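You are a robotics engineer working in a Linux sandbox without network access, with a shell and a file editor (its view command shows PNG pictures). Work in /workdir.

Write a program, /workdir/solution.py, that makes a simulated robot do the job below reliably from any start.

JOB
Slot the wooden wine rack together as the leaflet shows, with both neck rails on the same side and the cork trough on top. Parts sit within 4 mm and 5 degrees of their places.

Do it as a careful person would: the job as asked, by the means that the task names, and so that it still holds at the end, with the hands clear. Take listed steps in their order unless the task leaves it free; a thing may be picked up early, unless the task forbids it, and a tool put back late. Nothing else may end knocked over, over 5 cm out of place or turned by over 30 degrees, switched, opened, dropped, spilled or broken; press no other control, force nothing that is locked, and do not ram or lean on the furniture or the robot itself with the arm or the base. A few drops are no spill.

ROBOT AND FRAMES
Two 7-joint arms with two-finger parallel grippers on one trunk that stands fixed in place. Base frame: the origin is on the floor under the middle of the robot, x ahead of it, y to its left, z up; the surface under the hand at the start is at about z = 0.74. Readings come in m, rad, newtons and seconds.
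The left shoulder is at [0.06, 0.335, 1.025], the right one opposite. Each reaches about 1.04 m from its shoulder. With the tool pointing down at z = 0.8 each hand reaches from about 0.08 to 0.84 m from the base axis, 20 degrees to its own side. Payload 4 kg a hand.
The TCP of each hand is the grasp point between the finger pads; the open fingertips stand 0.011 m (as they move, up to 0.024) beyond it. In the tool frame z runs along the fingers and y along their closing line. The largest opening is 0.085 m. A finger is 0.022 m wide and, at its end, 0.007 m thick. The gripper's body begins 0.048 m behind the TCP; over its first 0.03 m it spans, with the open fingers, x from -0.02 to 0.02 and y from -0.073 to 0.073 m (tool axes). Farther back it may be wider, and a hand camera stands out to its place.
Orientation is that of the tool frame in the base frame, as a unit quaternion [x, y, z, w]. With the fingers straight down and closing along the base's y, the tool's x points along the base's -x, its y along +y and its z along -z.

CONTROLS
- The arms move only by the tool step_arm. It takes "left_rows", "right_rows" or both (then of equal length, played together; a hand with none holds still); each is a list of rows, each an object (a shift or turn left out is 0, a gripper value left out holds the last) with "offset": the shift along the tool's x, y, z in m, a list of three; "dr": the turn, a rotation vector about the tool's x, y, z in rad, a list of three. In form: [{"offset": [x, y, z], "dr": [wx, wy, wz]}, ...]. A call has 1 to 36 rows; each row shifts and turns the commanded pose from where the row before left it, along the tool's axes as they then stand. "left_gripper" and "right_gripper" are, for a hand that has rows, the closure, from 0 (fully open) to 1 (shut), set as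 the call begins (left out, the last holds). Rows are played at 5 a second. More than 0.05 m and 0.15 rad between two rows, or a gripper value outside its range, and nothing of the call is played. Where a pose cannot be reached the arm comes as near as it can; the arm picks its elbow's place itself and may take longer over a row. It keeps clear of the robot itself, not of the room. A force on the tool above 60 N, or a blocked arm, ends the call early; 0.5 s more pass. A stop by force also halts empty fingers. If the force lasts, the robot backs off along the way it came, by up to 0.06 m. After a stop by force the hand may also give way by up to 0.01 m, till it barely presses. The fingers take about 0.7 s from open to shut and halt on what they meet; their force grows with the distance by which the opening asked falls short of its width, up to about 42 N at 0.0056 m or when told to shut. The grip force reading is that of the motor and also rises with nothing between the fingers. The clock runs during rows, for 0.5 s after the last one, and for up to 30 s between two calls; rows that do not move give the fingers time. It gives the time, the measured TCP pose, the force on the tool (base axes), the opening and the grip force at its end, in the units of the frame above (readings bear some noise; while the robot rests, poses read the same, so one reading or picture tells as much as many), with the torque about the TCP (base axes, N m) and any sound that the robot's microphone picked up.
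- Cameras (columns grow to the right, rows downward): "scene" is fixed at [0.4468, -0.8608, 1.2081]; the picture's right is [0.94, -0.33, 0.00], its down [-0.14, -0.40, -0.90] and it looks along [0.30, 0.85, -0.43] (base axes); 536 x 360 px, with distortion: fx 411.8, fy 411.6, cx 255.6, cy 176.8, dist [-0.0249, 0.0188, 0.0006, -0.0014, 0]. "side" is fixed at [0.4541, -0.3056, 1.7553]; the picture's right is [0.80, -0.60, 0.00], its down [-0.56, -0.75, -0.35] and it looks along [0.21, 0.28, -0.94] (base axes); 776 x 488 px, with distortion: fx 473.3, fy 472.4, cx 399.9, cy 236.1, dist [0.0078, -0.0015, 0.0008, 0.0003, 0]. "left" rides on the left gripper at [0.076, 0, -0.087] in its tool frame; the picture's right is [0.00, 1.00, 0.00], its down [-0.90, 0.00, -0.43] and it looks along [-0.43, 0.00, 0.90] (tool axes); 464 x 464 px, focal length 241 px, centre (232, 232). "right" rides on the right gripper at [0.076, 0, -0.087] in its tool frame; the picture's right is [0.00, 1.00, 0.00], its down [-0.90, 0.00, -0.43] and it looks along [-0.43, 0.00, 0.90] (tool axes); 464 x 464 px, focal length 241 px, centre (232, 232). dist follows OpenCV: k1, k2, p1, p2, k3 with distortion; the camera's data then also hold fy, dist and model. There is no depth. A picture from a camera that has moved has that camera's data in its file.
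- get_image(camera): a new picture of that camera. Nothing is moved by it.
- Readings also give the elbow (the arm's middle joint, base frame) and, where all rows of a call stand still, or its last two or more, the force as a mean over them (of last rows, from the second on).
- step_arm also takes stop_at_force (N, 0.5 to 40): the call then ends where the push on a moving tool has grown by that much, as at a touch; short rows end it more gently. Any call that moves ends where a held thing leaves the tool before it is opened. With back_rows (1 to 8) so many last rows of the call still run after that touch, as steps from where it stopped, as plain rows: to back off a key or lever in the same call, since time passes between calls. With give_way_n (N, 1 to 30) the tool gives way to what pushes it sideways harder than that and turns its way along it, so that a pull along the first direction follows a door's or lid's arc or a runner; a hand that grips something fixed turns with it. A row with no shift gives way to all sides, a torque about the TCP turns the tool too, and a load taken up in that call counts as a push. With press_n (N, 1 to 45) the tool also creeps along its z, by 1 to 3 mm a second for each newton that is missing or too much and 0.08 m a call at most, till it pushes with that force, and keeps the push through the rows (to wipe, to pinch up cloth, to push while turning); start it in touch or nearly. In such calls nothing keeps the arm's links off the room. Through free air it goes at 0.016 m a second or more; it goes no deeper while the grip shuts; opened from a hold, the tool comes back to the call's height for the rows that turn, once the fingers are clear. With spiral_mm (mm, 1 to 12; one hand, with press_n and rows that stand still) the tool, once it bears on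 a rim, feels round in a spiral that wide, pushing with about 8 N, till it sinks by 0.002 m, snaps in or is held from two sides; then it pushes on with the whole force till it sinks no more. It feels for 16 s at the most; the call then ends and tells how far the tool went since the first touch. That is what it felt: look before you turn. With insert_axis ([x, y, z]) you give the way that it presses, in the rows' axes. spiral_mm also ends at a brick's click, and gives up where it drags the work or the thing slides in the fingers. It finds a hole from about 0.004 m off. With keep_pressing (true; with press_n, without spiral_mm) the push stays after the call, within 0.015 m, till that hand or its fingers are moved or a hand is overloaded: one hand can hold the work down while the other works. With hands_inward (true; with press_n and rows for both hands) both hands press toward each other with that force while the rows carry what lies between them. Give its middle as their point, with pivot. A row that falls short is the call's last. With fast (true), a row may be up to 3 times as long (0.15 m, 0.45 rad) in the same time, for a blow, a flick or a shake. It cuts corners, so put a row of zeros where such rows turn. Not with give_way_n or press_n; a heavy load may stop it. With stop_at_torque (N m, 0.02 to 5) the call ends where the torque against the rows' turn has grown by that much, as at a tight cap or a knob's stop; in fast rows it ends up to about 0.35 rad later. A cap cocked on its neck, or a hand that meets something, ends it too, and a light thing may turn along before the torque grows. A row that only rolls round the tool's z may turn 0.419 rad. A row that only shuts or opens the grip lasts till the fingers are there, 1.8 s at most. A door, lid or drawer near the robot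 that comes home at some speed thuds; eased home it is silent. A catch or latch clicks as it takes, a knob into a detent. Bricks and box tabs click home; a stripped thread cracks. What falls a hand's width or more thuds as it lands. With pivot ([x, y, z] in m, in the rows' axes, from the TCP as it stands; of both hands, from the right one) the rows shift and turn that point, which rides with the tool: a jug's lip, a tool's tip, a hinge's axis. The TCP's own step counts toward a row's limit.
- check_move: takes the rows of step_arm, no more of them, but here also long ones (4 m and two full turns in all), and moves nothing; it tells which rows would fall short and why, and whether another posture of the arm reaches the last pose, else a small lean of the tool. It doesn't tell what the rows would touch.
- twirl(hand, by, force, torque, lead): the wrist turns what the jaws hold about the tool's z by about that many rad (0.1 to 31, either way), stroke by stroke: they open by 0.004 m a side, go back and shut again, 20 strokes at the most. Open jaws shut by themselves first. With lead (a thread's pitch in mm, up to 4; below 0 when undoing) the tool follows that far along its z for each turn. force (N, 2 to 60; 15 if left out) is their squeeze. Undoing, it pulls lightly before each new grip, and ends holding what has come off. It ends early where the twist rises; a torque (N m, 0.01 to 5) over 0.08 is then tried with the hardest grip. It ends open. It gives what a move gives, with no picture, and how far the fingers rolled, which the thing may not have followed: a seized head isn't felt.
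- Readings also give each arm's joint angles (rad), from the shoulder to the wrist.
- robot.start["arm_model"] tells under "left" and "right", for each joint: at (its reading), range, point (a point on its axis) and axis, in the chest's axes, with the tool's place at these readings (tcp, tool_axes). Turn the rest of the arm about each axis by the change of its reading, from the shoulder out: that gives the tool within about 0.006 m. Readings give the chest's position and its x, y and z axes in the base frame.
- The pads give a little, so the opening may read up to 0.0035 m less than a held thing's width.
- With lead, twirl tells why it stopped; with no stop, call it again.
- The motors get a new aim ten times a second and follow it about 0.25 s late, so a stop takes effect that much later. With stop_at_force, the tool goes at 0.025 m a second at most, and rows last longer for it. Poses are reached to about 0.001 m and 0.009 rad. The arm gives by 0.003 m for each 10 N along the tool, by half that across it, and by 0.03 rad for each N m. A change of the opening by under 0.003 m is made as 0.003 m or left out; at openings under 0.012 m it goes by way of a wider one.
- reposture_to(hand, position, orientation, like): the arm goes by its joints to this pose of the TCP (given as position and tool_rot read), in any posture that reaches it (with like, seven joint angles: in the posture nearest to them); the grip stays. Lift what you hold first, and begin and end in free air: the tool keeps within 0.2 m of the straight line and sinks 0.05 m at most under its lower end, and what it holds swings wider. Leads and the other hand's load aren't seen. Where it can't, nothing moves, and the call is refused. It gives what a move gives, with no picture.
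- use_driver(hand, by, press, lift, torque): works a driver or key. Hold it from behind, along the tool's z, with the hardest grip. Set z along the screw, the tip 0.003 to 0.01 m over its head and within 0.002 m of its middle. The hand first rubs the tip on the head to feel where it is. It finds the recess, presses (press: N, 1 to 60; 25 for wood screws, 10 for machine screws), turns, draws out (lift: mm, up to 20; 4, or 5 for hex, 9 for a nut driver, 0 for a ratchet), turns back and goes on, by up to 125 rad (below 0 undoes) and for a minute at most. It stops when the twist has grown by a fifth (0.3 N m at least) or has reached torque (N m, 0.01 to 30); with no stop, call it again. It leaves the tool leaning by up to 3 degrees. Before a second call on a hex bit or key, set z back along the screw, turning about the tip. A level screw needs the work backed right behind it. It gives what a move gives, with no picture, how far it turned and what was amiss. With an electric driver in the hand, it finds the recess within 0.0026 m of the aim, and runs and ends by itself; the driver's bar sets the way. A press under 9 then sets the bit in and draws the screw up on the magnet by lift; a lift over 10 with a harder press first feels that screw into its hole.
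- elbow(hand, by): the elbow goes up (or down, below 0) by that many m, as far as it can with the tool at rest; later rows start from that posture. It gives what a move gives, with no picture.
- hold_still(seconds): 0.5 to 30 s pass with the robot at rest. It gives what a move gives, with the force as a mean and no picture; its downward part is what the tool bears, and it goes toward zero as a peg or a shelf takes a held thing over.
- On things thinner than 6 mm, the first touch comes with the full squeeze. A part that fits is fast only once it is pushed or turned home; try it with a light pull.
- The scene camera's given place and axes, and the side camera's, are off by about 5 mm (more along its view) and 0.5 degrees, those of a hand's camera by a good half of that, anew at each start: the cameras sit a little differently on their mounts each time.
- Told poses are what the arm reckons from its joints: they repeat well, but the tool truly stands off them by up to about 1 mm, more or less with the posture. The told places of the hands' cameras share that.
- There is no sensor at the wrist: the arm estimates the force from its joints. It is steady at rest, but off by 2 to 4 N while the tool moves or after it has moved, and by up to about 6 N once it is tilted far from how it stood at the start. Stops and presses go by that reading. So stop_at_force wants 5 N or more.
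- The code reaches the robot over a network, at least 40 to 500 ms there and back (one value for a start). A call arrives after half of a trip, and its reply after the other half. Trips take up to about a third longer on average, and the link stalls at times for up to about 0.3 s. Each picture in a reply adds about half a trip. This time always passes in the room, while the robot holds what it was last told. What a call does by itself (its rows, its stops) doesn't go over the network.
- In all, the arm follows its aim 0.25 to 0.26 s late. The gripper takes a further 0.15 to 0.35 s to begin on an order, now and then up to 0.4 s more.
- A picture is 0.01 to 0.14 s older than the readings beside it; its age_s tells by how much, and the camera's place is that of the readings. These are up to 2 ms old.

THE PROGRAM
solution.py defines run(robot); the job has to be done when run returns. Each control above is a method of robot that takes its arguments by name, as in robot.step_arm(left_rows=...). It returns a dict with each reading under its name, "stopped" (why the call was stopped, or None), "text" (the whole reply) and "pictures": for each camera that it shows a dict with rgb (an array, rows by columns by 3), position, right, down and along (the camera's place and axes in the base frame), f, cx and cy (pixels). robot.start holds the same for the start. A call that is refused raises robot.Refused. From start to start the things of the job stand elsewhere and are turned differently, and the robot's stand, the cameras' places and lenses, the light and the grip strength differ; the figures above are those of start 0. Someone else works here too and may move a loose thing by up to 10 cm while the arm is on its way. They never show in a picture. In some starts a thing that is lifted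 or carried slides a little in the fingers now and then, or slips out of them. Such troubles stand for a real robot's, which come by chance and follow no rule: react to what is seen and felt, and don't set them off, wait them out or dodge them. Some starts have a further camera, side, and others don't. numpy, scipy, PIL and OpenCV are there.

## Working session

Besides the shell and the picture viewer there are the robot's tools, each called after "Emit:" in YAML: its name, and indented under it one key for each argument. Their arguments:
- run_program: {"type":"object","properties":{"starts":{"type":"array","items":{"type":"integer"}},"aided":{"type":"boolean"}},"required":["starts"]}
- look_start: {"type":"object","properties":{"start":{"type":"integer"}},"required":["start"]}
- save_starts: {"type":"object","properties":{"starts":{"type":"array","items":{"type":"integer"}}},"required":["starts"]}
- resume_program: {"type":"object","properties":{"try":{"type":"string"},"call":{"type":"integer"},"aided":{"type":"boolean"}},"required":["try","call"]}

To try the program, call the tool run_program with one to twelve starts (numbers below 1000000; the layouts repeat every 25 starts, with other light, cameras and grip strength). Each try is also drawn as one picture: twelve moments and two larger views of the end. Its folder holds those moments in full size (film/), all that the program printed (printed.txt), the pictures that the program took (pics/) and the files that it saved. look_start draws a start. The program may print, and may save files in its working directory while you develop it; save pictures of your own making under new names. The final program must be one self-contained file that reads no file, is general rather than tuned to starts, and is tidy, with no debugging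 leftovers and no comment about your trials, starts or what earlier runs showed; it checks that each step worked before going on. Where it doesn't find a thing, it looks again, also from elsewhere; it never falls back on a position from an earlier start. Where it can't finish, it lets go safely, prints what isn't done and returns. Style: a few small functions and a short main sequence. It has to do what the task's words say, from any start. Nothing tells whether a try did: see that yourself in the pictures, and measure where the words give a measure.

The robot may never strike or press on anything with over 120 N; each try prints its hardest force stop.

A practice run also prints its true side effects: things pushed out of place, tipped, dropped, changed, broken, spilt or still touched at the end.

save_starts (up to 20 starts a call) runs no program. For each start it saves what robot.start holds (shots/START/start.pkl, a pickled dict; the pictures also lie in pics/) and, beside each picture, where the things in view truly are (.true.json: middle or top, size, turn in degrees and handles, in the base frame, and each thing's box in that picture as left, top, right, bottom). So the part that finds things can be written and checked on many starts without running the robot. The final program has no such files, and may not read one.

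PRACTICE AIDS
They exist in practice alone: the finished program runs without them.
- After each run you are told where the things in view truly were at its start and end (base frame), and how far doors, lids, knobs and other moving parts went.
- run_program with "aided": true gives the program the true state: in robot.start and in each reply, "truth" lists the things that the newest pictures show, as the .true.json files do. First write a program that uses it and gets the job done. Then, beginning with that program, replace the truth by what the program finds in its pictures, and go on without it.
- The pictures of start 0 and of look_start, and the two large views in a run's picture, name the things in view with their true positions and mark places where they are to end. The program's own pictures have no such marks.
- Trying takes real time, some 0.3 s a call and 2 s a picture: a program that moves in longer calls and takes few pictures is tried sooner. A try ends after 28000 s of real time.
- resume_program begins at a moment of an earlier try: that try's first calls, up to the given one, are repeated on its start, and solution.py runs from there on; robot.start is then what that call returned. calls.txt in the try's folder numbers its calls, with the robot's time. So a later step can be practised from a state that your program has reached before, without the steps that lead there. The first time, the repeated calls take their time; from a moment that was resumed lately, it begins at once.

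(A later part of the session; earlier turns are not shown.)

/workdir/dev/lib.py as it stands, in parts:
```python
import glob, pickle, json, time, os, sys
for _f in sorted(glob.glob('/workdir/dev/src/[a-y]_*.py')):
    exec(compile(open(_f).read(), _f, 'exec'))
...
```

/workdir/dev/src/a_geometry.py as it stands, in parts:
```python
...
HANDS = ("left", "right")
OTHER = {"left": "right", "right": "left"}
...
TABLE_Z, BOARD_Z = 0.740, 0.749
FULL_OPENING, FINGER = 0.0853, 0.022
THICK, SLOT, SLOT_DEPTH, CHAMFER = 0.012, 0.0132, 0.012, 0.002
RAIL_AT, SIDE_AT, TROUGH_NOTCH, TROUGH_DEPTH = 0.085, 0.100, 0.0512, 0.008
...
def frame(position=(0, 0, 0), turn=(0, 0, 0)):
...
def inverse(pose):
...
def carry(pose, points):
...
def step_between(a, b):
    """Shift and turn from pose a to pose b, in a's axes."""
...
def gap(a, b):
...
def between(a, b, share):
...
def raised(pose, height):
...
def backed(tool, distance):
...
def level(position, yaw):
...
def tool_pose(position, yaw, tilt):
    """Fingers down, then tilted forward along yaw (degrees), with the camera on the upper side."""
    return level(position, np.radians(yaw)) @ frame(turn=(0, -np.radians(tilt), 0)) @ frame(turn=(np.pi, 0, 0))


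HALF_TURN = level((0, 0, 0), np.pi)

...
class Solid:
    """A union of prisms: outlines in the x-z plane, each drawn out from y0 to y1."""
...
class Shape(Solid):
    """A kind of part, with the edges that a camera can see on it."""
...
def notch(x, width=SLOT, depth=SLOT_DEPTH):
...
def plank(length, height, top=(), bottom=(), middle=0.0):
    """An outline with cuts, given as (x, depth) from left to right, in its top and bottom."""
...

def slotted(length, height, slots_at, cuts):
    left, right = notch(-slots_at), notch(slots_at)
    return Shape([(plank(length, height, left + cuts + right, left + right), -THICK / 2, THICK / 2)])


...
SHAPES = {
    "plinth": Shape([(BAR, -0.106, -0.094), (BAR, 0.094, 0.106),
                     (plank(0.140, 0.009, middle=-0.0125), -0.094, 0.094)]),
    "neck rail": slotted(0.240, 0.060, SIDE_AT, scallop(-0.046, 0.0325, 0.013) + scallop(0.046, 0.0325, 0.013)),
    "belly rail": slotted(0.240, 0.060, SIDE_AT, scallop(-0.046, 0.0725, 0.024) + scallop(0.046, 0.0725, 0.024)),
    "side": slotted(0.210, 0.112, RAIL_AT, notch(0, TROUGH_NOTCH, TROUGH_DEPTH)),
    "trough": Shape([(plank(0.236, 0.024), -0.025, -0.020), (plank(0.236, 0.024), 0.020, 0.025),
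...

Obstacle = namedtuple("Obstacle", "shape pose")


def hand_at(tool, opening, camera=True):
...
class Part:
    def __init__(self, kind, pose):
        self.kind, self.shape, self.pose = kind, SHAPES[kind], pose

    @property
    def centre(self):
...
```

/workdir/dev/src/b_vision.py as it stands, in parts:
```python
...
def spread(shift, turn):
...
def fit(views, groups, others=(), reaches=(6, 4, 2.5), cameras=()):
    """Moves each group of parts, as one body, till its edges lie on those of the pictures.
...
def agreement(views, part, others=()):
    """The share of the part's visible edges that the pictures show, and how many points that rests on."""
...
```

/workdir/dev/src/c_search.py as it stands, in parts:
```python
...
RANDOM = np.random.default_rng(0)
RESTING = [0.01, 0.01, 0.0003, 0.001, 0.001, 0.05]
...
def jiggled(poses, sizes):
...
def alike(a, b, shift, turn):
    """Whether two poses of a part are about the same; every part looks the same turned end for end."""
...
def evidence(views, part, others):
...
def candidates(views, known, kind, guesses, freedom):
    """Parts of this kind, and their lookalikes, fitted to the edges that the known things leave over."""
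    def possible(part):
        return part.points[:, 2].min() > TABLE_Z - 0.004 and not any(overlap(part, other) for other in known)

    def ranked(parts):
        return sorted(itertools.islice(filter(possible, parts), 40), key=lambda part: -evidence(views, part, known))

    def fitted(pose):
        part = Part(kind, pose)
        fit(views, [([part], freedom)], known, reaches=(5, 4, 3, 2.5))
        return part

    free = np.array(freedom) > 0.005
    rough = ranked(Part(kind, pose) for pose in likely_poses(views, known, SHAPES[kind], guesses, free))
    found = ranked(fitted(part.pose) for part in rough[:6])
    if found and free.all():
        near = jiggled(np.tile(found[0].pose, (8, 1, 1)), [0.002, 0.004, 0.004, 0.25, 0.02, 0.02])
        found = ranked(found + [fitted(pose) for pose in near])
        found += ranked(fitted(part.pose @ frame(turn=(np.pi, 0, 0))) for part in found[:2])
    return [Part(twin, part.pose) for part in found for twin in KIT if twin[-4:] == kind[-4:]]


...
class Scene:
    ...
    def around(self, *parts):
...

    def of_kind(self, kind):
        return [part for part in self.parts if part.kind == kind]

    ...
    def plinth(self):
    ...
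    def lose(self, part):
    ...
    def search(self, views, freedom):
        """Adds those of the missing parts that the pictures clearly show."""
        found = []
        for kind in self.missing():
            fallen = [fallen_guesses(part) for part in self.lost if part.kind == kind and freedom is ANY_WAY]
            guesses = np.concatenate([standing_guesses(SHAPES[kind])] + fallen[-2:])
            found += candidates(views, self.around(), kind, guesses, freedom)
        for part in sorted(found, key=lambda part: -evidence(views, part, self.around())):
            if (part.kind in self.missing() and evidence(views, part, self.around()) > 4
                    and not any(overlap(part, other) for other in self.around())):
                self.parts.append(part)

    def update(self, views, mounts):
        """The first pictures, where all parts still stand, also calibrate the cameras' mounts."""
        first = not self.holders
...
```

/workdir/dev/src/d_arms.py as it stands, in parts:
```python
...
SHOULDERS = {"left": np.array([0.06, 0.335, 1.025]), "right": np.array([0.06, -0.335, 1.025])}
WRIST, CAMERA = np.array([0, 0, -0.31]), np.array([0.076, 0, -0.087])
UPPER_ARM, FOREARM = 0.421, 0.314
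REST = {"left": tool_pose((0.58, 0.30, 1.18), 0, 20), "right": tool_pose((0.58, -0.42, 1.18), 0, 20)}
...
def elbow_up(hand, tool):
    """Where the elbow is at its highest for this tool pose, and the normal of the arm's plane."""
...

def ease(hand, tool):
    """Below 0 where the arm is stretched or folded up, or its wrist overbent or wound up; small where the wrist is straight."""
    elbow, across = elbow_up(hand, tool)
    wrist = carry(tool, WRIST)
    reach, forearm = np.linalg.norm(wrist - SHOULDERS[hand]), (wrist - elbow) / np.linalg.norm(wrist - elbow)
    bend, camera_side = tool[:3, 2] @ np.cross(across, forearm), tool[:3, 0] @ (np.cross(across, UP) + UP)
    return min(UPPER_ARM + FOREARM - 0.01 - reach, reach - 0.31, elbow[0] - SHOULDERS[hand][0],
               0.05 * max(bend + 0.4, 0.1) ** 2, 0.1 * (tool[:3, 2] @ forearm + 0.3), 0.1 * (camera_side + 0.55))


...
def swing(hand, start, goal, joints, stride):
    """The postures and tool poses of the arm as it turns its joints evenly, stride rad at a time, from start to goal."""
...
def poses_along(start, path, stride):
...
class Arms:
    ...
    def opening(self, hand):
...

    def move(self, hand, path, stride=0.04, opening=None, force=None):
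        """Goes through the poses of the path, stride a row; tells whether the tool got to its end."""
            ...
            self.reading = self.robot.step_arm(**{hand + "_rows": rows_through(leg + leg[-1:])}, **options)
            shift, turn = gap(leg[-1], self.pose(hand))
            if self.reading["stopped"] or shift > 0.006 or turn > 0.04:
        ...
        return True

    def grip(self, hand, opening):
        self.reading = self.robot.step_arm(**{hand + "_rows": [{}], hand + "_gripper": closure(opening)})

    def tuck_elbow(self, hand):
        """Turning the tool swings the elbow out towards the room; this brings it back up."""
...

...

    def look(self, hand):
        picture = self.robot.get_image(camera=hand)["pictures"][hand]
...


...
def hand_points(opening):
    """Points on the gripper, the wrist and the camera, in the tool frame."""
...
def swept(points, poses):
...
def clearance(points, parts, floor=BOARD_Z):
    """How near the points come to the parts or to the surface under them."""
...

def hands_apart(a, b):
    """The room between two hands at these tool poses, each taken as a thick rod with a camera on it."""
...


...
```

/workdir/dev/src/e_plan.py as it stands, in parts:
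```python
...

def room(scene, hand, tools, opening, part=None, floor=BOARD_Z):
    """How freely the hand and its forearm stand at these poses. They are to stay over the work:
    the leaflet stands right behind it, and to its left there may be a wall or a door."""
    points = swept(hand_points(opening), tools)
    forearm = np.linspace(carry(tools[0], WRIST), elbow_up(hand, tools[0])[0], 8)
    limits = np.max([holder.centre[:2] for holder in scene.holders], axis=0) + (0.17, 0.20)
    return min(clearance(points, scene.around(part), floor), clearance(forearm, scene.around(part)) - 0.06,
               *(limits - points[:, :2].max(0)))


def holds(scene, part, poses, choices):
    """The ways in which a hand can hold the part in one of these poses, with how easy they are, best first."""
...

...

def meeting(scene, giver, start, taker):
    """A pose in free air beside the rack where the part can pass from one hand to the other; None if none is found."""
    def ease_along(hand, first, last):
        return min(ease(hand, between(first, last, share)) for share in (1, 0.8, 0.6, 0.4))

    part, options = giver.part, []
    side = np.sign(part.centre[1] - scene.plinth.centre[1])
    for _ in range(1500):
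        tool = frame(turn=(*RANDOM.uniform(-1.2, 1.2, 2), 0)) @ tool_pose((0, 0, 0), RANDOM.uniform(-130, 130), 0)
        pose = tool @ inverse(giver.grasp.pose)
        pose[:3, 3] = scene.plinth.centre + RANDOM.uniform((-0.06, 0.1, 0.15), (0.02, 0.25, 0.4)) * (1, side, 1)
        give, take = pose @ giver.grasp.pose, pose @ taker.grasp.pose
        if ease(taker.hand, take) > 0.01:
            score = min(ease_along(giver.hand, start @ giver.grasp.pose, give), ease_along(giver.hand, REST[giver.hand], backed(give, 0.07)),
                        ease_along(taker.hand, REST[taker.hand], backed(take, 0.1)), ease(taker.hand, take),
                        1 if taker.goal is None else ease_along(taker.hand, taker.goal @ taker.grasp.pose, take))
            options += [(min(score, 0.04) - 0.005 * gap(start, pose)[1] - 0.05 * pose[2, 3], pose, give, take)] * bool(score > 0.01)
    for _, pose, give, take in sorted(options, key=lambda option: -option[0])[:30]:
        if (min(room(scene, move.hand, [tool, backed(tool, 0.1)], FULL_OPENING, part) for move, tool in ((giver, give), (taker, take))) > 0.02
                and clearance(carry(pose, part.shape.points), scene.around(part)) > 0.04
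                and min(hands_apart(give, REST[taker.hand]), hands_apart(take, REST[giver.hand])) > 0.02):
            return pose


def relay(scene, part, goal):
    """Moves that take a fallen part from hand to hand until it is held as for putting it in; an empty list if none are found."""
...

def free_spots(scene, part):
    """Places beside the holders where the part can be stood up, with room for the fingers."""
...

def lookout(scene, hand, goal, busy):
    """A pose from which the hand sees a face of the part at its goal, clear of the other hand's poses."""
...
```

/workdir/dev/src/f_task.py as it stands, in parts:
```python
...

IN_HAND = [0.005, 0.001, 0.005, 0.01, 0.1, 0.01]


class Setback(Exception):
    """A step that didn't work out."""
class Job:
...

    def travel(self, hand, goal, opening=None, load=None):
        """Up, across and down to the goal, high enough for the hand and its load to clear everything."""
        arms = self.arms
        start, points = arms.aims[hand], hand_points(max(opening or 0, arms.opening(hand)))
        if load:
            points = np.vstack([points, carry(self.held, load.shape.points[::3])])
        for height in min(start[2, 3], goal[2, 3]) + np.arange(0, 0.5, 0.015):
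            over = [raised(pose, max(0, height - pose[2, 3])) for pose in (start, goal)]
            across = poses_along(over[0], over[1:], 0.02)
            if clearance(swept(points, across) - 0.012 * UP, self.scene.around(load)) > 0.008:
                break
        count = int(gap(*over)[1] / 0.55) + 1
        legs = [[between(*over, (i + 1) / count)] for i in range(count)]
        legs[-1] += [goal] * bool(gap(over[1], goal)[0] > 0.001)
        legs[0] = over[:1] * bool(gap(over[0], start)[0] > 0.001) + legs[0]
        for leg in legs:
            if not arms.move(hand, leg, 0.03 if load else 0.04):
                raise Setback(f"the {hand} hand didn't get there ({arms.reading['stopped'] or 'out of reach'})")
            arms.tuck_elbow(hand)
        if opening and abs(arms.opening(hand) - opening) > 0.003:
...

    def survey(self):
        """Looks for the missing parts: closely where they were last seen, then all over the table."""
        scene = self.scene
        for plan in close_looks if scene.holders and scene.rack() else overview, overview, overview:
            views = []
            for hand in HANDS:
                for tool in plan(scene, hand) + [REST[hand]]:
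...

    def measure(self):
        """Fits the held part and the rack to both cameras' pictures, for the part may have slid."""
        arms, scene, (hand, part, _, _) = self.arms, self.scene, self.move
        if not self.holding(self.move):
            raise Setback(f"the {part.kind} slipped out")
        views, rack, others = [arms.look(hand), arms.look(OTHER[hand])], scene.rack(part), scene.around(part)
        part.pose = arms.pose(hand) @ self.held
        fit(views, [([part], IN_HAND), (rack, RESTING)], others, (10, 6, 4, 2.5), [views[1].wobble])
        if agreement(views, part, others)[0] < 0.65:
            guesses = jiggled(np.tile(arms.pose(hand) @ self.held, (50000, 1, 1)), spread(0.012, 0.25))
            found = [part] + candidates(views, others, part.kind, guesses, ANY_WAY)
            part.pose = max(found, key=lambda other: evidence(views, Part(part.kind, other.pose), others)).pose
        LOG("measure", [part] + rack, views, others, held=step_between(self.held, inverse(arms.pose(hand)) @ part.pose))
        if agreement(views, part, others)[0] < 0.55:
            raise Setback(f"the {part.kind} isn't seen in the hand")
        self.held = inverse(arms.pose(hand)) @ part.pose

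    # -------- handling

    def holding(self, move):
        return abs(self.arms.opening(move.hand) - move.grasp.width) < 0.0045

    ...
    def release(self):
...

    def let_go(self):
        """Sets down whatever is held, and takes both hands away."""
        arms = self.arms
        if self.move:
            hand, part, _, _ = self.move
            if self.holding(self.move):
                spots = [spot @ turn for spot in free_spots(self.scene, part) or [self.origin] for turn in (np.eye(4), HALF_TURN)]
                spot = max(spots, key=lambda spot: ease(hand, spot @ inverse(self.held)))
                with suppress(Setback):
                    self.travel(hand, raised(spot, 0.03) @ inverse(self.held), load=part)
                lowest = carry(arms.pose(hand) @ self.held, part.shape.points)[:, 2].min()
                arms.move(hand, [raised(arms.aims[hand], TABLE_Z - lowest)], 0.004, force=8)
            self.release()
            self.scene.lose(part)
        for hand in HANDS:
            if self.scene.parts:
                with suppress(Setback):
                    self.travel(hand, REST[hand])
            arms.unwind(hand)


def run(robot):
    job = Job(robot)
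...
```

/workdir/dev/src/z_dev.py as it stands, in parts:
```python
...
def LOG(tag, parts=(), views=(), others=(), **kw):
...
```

```bash
cd /workdir; python3 - <<'EOF'
def sub(path, a, b, new):
    s=open(path).read(); i=s.index(a); j=s.index(b,i) if b else i+len(a); open(path,'w').write(s[:i]+new+s[j:])
def rep(path, a, new):
    s=open(path).read(); assert s.count(a)==1,(path,a,s.count(a)); open(path,'w').write(s.replace(a,new))
A,B,C,D,E,F=['dev/src/'+n for n in ('a_geometry.py','b_vision.py','c_search.py','d_arms.py','e_plan.py','f_task.py')]
rep(A,'''def slotted(length, height, slots_at, cuts):
    left, right = notch(-slots_at), notch(slots_at)
    return Shape([(plank(length, height, left + cuts + right, left + right), -THICK / 2, THICK / 2)])''','''def slotted(length, height, slots_at, top, bottom=()):
    cuts = ([*notch(-slots_at), *between_slots, *notch(slots_at)] for between_slots in (top, bottom))
    return Shape([(plank(length, height, *cuts), -THICK / 2, THICK / 2)])''')
rep(A,'slotted(0.210, 0.112, RAIL_AT, notch(0, TROUGH_NOTCH, TROUGH_DEPTH)),','slotted(0.210, 0.112, RAIL_AT, *[notch(0, TROUGH_NOTCH, TROUGH_DEPTH)] * 2),')
rep(A,'HALF_TURN = level((0, 0, 0), np.pi)','HALF_TURN, UPSIDE_DOWN = level((0, 0, 0), np.pi), frame(turn=(np.pi, 0, 0))')
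rep(A,'@ frame(turn=(0, -np.radians(tilt), 0)) @ frame(turn=(np.pi, 0, 0))','@ frame(turn=(0, -np.radians(tilt), 0)) @ UPSIDE_DOWN')
rep(A,'''        self.kind, self.shape, self.pose = kind, SHAPES[kind], pose
''','''        self.kind, self.shape, self.pose = kind, SHAPES[kind], pose
''')
rep(C,'''    free = np.array(freedom) > 0.005
''','''    free = np.array(freedom) > spread(0.004, 0.04)
''')
rep(C,'''fitted(part.pose @ frame(turn=(np.pi, 0, 0))) for part in found[:2])
''','''fitted(part.pose @ UPSIDE_DOWN) for part in found[:2])
''')
rep(C,'''                self.parts.append(part)
''','''                self.parts.append(part)
                if part.kind == "side" and part.pose[2, 2] < 0:  # A side is the same either way up.
                    part.pose = part.pose @ UPSIDE_DOWN
''')
sub(D,'    def tuck_elbow','    def look(','''    def swing(self, hand, goal):
        """Goes to the goal by the joints, so that the elbow stays up, off the room, and the wrist far from its ends."""
        postures, tools = swing(hand, self.aims[hand], goal, self.joints(hand), 0.8)
        for joints, tool in zip(postures[1:], tools[1:]):
            self.reading = self.robot.reposture_to(hand=hand, position=tool[:3, 3].tolist(), like=joints.tolist(),
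                                                   orientation=Rotation.from_matrix(tool[:3, :3]).as_quat().tolist())
            if not self.arrived(hand, tool):
                return False
        return True

''')
sub(D,'''            shift, turn = gap(leg[-1], self.pose(hand))''','''    def grip(''','''            if not self.arrived(hand, leg[-1]):
                return False
        return True

''')
rep(D,'''    def move(self, hand, path''','''    def joints(self, hand):
        return np.array(self.reading[hand + "_joint angles"])

    def arrived(self, hand, goal):
        shift, turn = gap(goal, self.pose(hand))
        there = not self.reading["stopped"] and shift < 0.006 and turn < 0.04
        self.aims[hand] = between(goal, self.pose(hand), 0.25 if there else 1)
        return there

    def move(self, hand, path''')
rep(D,'''def hands_apart(a, b):''','''def route(hand, start, goal, joints, points, things):
    """The lowest poses over start and goal between which the arm can swing with these points (in the tool frame)
    clear of the things, or else the least bad ones; and how near the points come to anything in that swing."""
    options = []
    for height in min(start[2, 3], goal[2, 3]) + np.arange(0, 0.4, 0.015):
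        over = [raised(pose, max(0, height - pose[2, 3])) for pose in (start, goal)]
        if options and min(stretch_left(hand, pose) for pose in over) < 0:
            break
        across = swept(points, swing(hand, *over, joints, 0.05)[1])
        upright = swept(points, poses_along(start, over[:1], 0.03) + poses_along(goal, over[1:], 0.03))
        gaps = np.array([[clearance(cloud, [thing]) for thing in things] for cloud in (across, upright)])
        options.append((np.maximum([[0.018], [0]] - gaps, 0).sum(), over, gaps[0].min()))
        if gaps[0].min() > 0.018:
            break
    return min(options, key=lambda option: option[0])[1:]


def hands_apart(a, b):''')
rep(D,'''def ease(hand, tool):''','''def stretch_left(hand, tool):
    return UPPER_ARM + FOREARM - 0.005 - np.linalg.norm(carry(tool, WRIST) - SHOULDERS[hand])


def ease(hand, tool):''')
rep(C,'''    def of_kind(self, kind):''','''    def obstacles(self, *parts):
        """The leaflet stands right behind the work, and to its left there may be a wall or a door."""
        corner = frame(np.max([holder.centre for holder in self.holders] or [(9, 9, 0)], axis=0) * (1, 1, 0))
        return self.around(*parts) + [Obstacle(solid, corner) for solid in (LEAFLET, WALL)]

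    def of_kind(self, kind):''')
rep(A,'''Obstacle = namedtuple("Obstacle", "shape pose")
''','''Obstacle = namedtuple("Obstacle", "shape pose")
LEAFLET, WALL = Solid([([(0.17, 0), (2, 0), (2, 1), (0.17, 1)], -2, 2)]), Solid([(plank(4, 4), 0.2, 2)])
''')
sub(E,'def room(','def holds(','''def room(scene, hand, tools, opening, part=None, floor=BOARD_Z):
    """How freely the hand and its forearm stand at these poses."""
    forearm = np.linspace(carry(tools[0], WRIST), elbow_up(hand, tools[0])[0], 8)
    return min(clearance(swept(hand_points(opening), tools), scene.obstacles(part), floor), clearance(forearm, scene.around(part)) - 0.06)


''')
sub(E,'def meeting(','def relay(','''def meeting(scene, giver, start, taker):
    """A pose in free air beside the rack where the part can pass from one hand to the other; None if none is found."""
    def way_free(move, other):
        beside = [Part(part.kind, pose), hand_at(pose @ other.grasp.pose, other.grasp.opening)]
        ready = backed(pose @ move.grasp.pose, 0.1)
        return (room(scene, move.hand, [pose @ move.grasp.pose, ready], FULL_OPENING, part) > 0.02
                and hands_apart(pose @ move.grasp.pose, REST[other.hand]) > 0.02
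                and route(move.hand, REST[move.hand], ready, 0, hand_points(FULL_OPENING)[::3], scene.obstacles(part) + beside)[1] > 0.018)

    part, options = giver.part, []
    side = np.sign(part.centre[1] - scene.plinth.centre[1])
    for _ in range(1000):
        tool = frame(turn=(*RANDOM.uniform(-1.2, 1.2, 2), 0)) @ tool_pose((0, 0, 0), RANDOM.uniform(-130, 130), 0)
        pose = tool @ inverse(giver.grasp.pose)
        pose[:3, 3] = scene.plinth.centre + RANDOM.uniform((-0.08, 0.1, 0.15), (0.02, 0.25, 0.4)) * (1, side, 1)
        score = min(ease(move.hand, backed(pose @ move.grasp.pose, back)) for move in (giver, taker) for back in (0, 0.1))
        options += [(min(score, 0.04) - 0.005 * gap(start, pose)[1] - 0.05 * pose[2, 3], pose)] * bool(score > 0.012)
    for _, pose in sorted(options, key=lambda option: -option[0])[:20]:
        if clearance(carry(pose, part.shape.points), scene.obstacles(part)) > 0.04 and way_free(giver, taker) and way_free(taker, giver):
            return pose


''')
sub(E,'def free_spots(','def lookout(','''def parking(scene, hand, part, held, origin):
    """A pose in which the hand can put the part down, best of all standing beside a holder; None if there is none."""
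    others = [other for other in scene.parts if other is not part]
    spots = [holder.pose @ frame((0, y, part.shape.high[2] - holder.shape.high[2])) @ turn for holder in scene.holders
             if holder.kind[:4] == part.kind[-4:] for y in (-0.024, 0.024) for turn in (np.eye(4), HALF_TURN)]
    spots = [spot for spot in spots if clearance(carry(spot, part.shape.points), others, 0) > 0.021]
    for spot in sorted(spots, key=lambda spot: -ease(hand, spot @ inverse(held))) + [origin]:
        tool = raised(spot, 0.005) @ inverse(held)
        if ease(hand, tool) > 0 and room(scene, hand, [tool], 0.025, part, TABLE_Z) > 0:
            return spot


''')
rep(F,'''IN_HAND = [0.005, 0.001, 0.005, 0.01, 0.1, 0.01]


''','')
sub(F,'    def travel(','    def survey(','''    def travel(self, hand, goal, opening=None, load=None):
        """Up, across and down to the goal, high enough for the hand and its load to clear everything."""
        arms, other = self.arms, OTHER[hand]
        start, points = arms.aims[hand], hand_points(round(max(opening or 0, arms.opening(hand)), 3))
        if load:
            points = np.vstack([points, carry(self.held, load.shape.points[::3])])
        if not alike(start, goal, 0.003, 0.02):
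            things = self.scene.obstacles(load) + [hand_at(arms.aims[other], round(arms.opening(other), 3))]
            (up, over), nearest = route(hand, start, goal, arms.joints(hand), points, things)
            LOG("route", up=round(up[2, 3] - start[2, 3], 3), down=round(over[2, 3] - goal[2, 3], 3), nearest=round(nearest, 3))
            if nearest < 0:
                raise Setback(f"the {hand} hand has no clear way")
            stride = 0.03 if load else 0.04
            if not ((up is start or arms.move(hand, [up], stride)) and arms.swing(hand, over) and (over is goal or arms.move(hand, [goal], stride))):
                raise Setback(f"the {hand} hand didn't get there ({arms.reading['stopped'] or 'out of reach'})")
        if opening and abs(arms.opening(hand) - opening) > 0.003:
            arms.grip(hand, opening)

''')
rep(D,"over = [raised(pose, max(0, height - pose[2, 3])) for pose in (start, goal)]","over = [raised(pose, height - pose[2, 3]) if height > pose[2, 3] else pose for pose in (start, goal)]")
rep(F,'''        for plan in close_looks if scene.holders and scene.rack() else overview, overview, overview:
            views = []
''','''        for closely in True, True, False:
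            views, plan = [], close_looks if closely and scene.holders and scene.rack() else overview
''')
sub(F,'    def measure(','    # -------- handling','''    def measure(self):
        """Fits the held part and the rack to both cameras' pictures, for the part may have slid or turned between the pads."""
        arms, scene, (hand, part, _, _) = self.arms, self.scene, self.move
        if not self.holding(self.move):
            raise Setback(f"the {part.kind} slipped out")
        views, rack, others = [arms.look(hand), arms.look(OTHER[hand])], scene.rack(part), scene.around(part)
        closing = np.round(np.abs(self.held[1, :3]))
        freedom = np.r_[0.005 - 0.004 * closing, 0.01 + 0.09 * closing]
        part.pose = arms.pose(hand) @ self.held
        fit(views, [([part], freedom), (rack, RESTING)], others, (10, 6, 4, 2.5), [views[1].wobble])
        if agreement(views, part, others)[0] < 0.75:
            guesses = jiggled(np.tile(arms.pose(hand) @ self.held, (20000, 1, 1)), np.r_[0.015 * (1 - closing), 0.25 * closing])
            found = [part] + candidates(views, others, part.kind, guesses, freedom)
            part.pose = max(found, key=lambda other: evidence(views, Part(part.kind, other.pose), others)).pose
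        LOG("measure", [part] + rack, views, others, held=step_between(self.held, inverse(arms.pose(hand)) @ part.pose))
        if agreement(views, part, others)[0] < 0.55:
            raise Setback(f"the {part.kind} isn't seen in the hand")
        self.held = inverse(arms.pose(hand)) @ part.pose
        return views

''')
sub(F,'    def let_go(','def run(','''    def let_go(self):
        """Sets down whatever is held, and takes both hands away."""
        arms = self.arms
        if self.move:
            hand, part, _, _ = self.move
            if self.holding(self.move):
                spot = parking(self.scene, hand, part, self.held, self.origin)
                if spot is not None:
                    with suppress(Setback):
                        self.travel(hand, raised(spot, 0.03) @ inverse(self.held), load=part)
                lowest = carry(arms.pose(hand) @ self.held, part.shape.points)[:, 2].min()
                drop = min(lowest - TABLE_Z, carry(arms.pose(hand), WRIST)[2] - TABLE_Z - 0.1)
                arms.move(hand, [raised(arms.aims[hand], -drop)], 0.004, force=8)
            self.release()
            self.scene.lose(part)
        for hand in HANDS + HANDS[:1]:
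            with suppress(Setback):
                self.travel(hand, REST[hand])


''')
EOF
sed -n '/def insert/,/def add/p' dev/src/f_task.py
```

```text
    def insert(self):
        """Takes the held part to the rack, watched by the other hand, lowers it into its notches and checks that it sits there."""
        arms, scene, (hand, part, grasp, goal) = self.arms, self.scene, self.move
        plinth, engaged = scene.plinth, TROUGH_DEPTH if part.kind == "trough" else 2 * SLOT_DEPTH
        place = inverse(plinth.pose) @ goal
        busy = poses_along(raised(arms.aims[hand], 0.07), [raised(goal @ grasp.pose, 0.06), goal @ grasp.pose], 0.04)
        self.travel(OTHER[hand], lookout(scene, OTHER[hand], goal, busy), FULL_OPENING)
        self.travel(hand, raised(goal, engaged + 0.022) @ inverse(self.held), load=part)
        self.measure()
        for _ in range(4):
            self.bring(plinth.pose @ place, [engaged + 0.018, engaged + 0.004], 0.005)
            self.measure()
            LOG("above", off=step_between(plinth.pose @ place, part.pose))
            self.bring(plinth.pose @ place, [engaged + 0.001, -0.0005], 0.002, force=12)
            self.measure()
            LOG("down", off=step_between(plinth.pose @ place, part.pose))
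            if alike(plinth.pose @ place, part.pose, 0.0025, 0.04):
                break
            arms.move(hand, [raised(arms.aims[hand], engaged + 0.015)], 0.01)
        else:
            raise Setback(f"the {part.kind} doesn't go in")
        rack = scene.rack(part)
        self.release()
        views = [arms.look(hand), arms.look(OTHER[hand])]
        fit(views, [([part], spread(0.003, 0.03)), (rack, RESTING)], scene.around(), (4, 3, 2.5), [views[1].wobble])
        LOG("seated", [part] + rack, views, scene.around(), off=step_between(plinth.pose @ place, part.pose))
        if part not in scene.rack() or agreement(views, part, scene.around())[0] < 0.55:
            raise Setback(f"the {part.kind} doesn't sit in its place")

    def add(self, kind, place):
```

```bash
cd /workdir; wc -l dev/src/*.py; ls runs | tail -20
```

```text
  270 dev/src/a_geometry.py
  142 dev/src/b_vision.py
  225 dev/src/c_search.py
  174 dev/src/d_arms.py
  193 dev/src/e_plan.py
  250 dev/src/f_task.py
   54 dev/src/z_dev.py
 1308 total
009_start0
009_start13
009_start7
010_start1
010_start10
010_start12
010_start15
010_start16
010_start2
010_start3
010_start4
010_start5
010_start6
010_start8
010_start9
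011_start117
011_start7
012_start7
013_start18
013_start20
```

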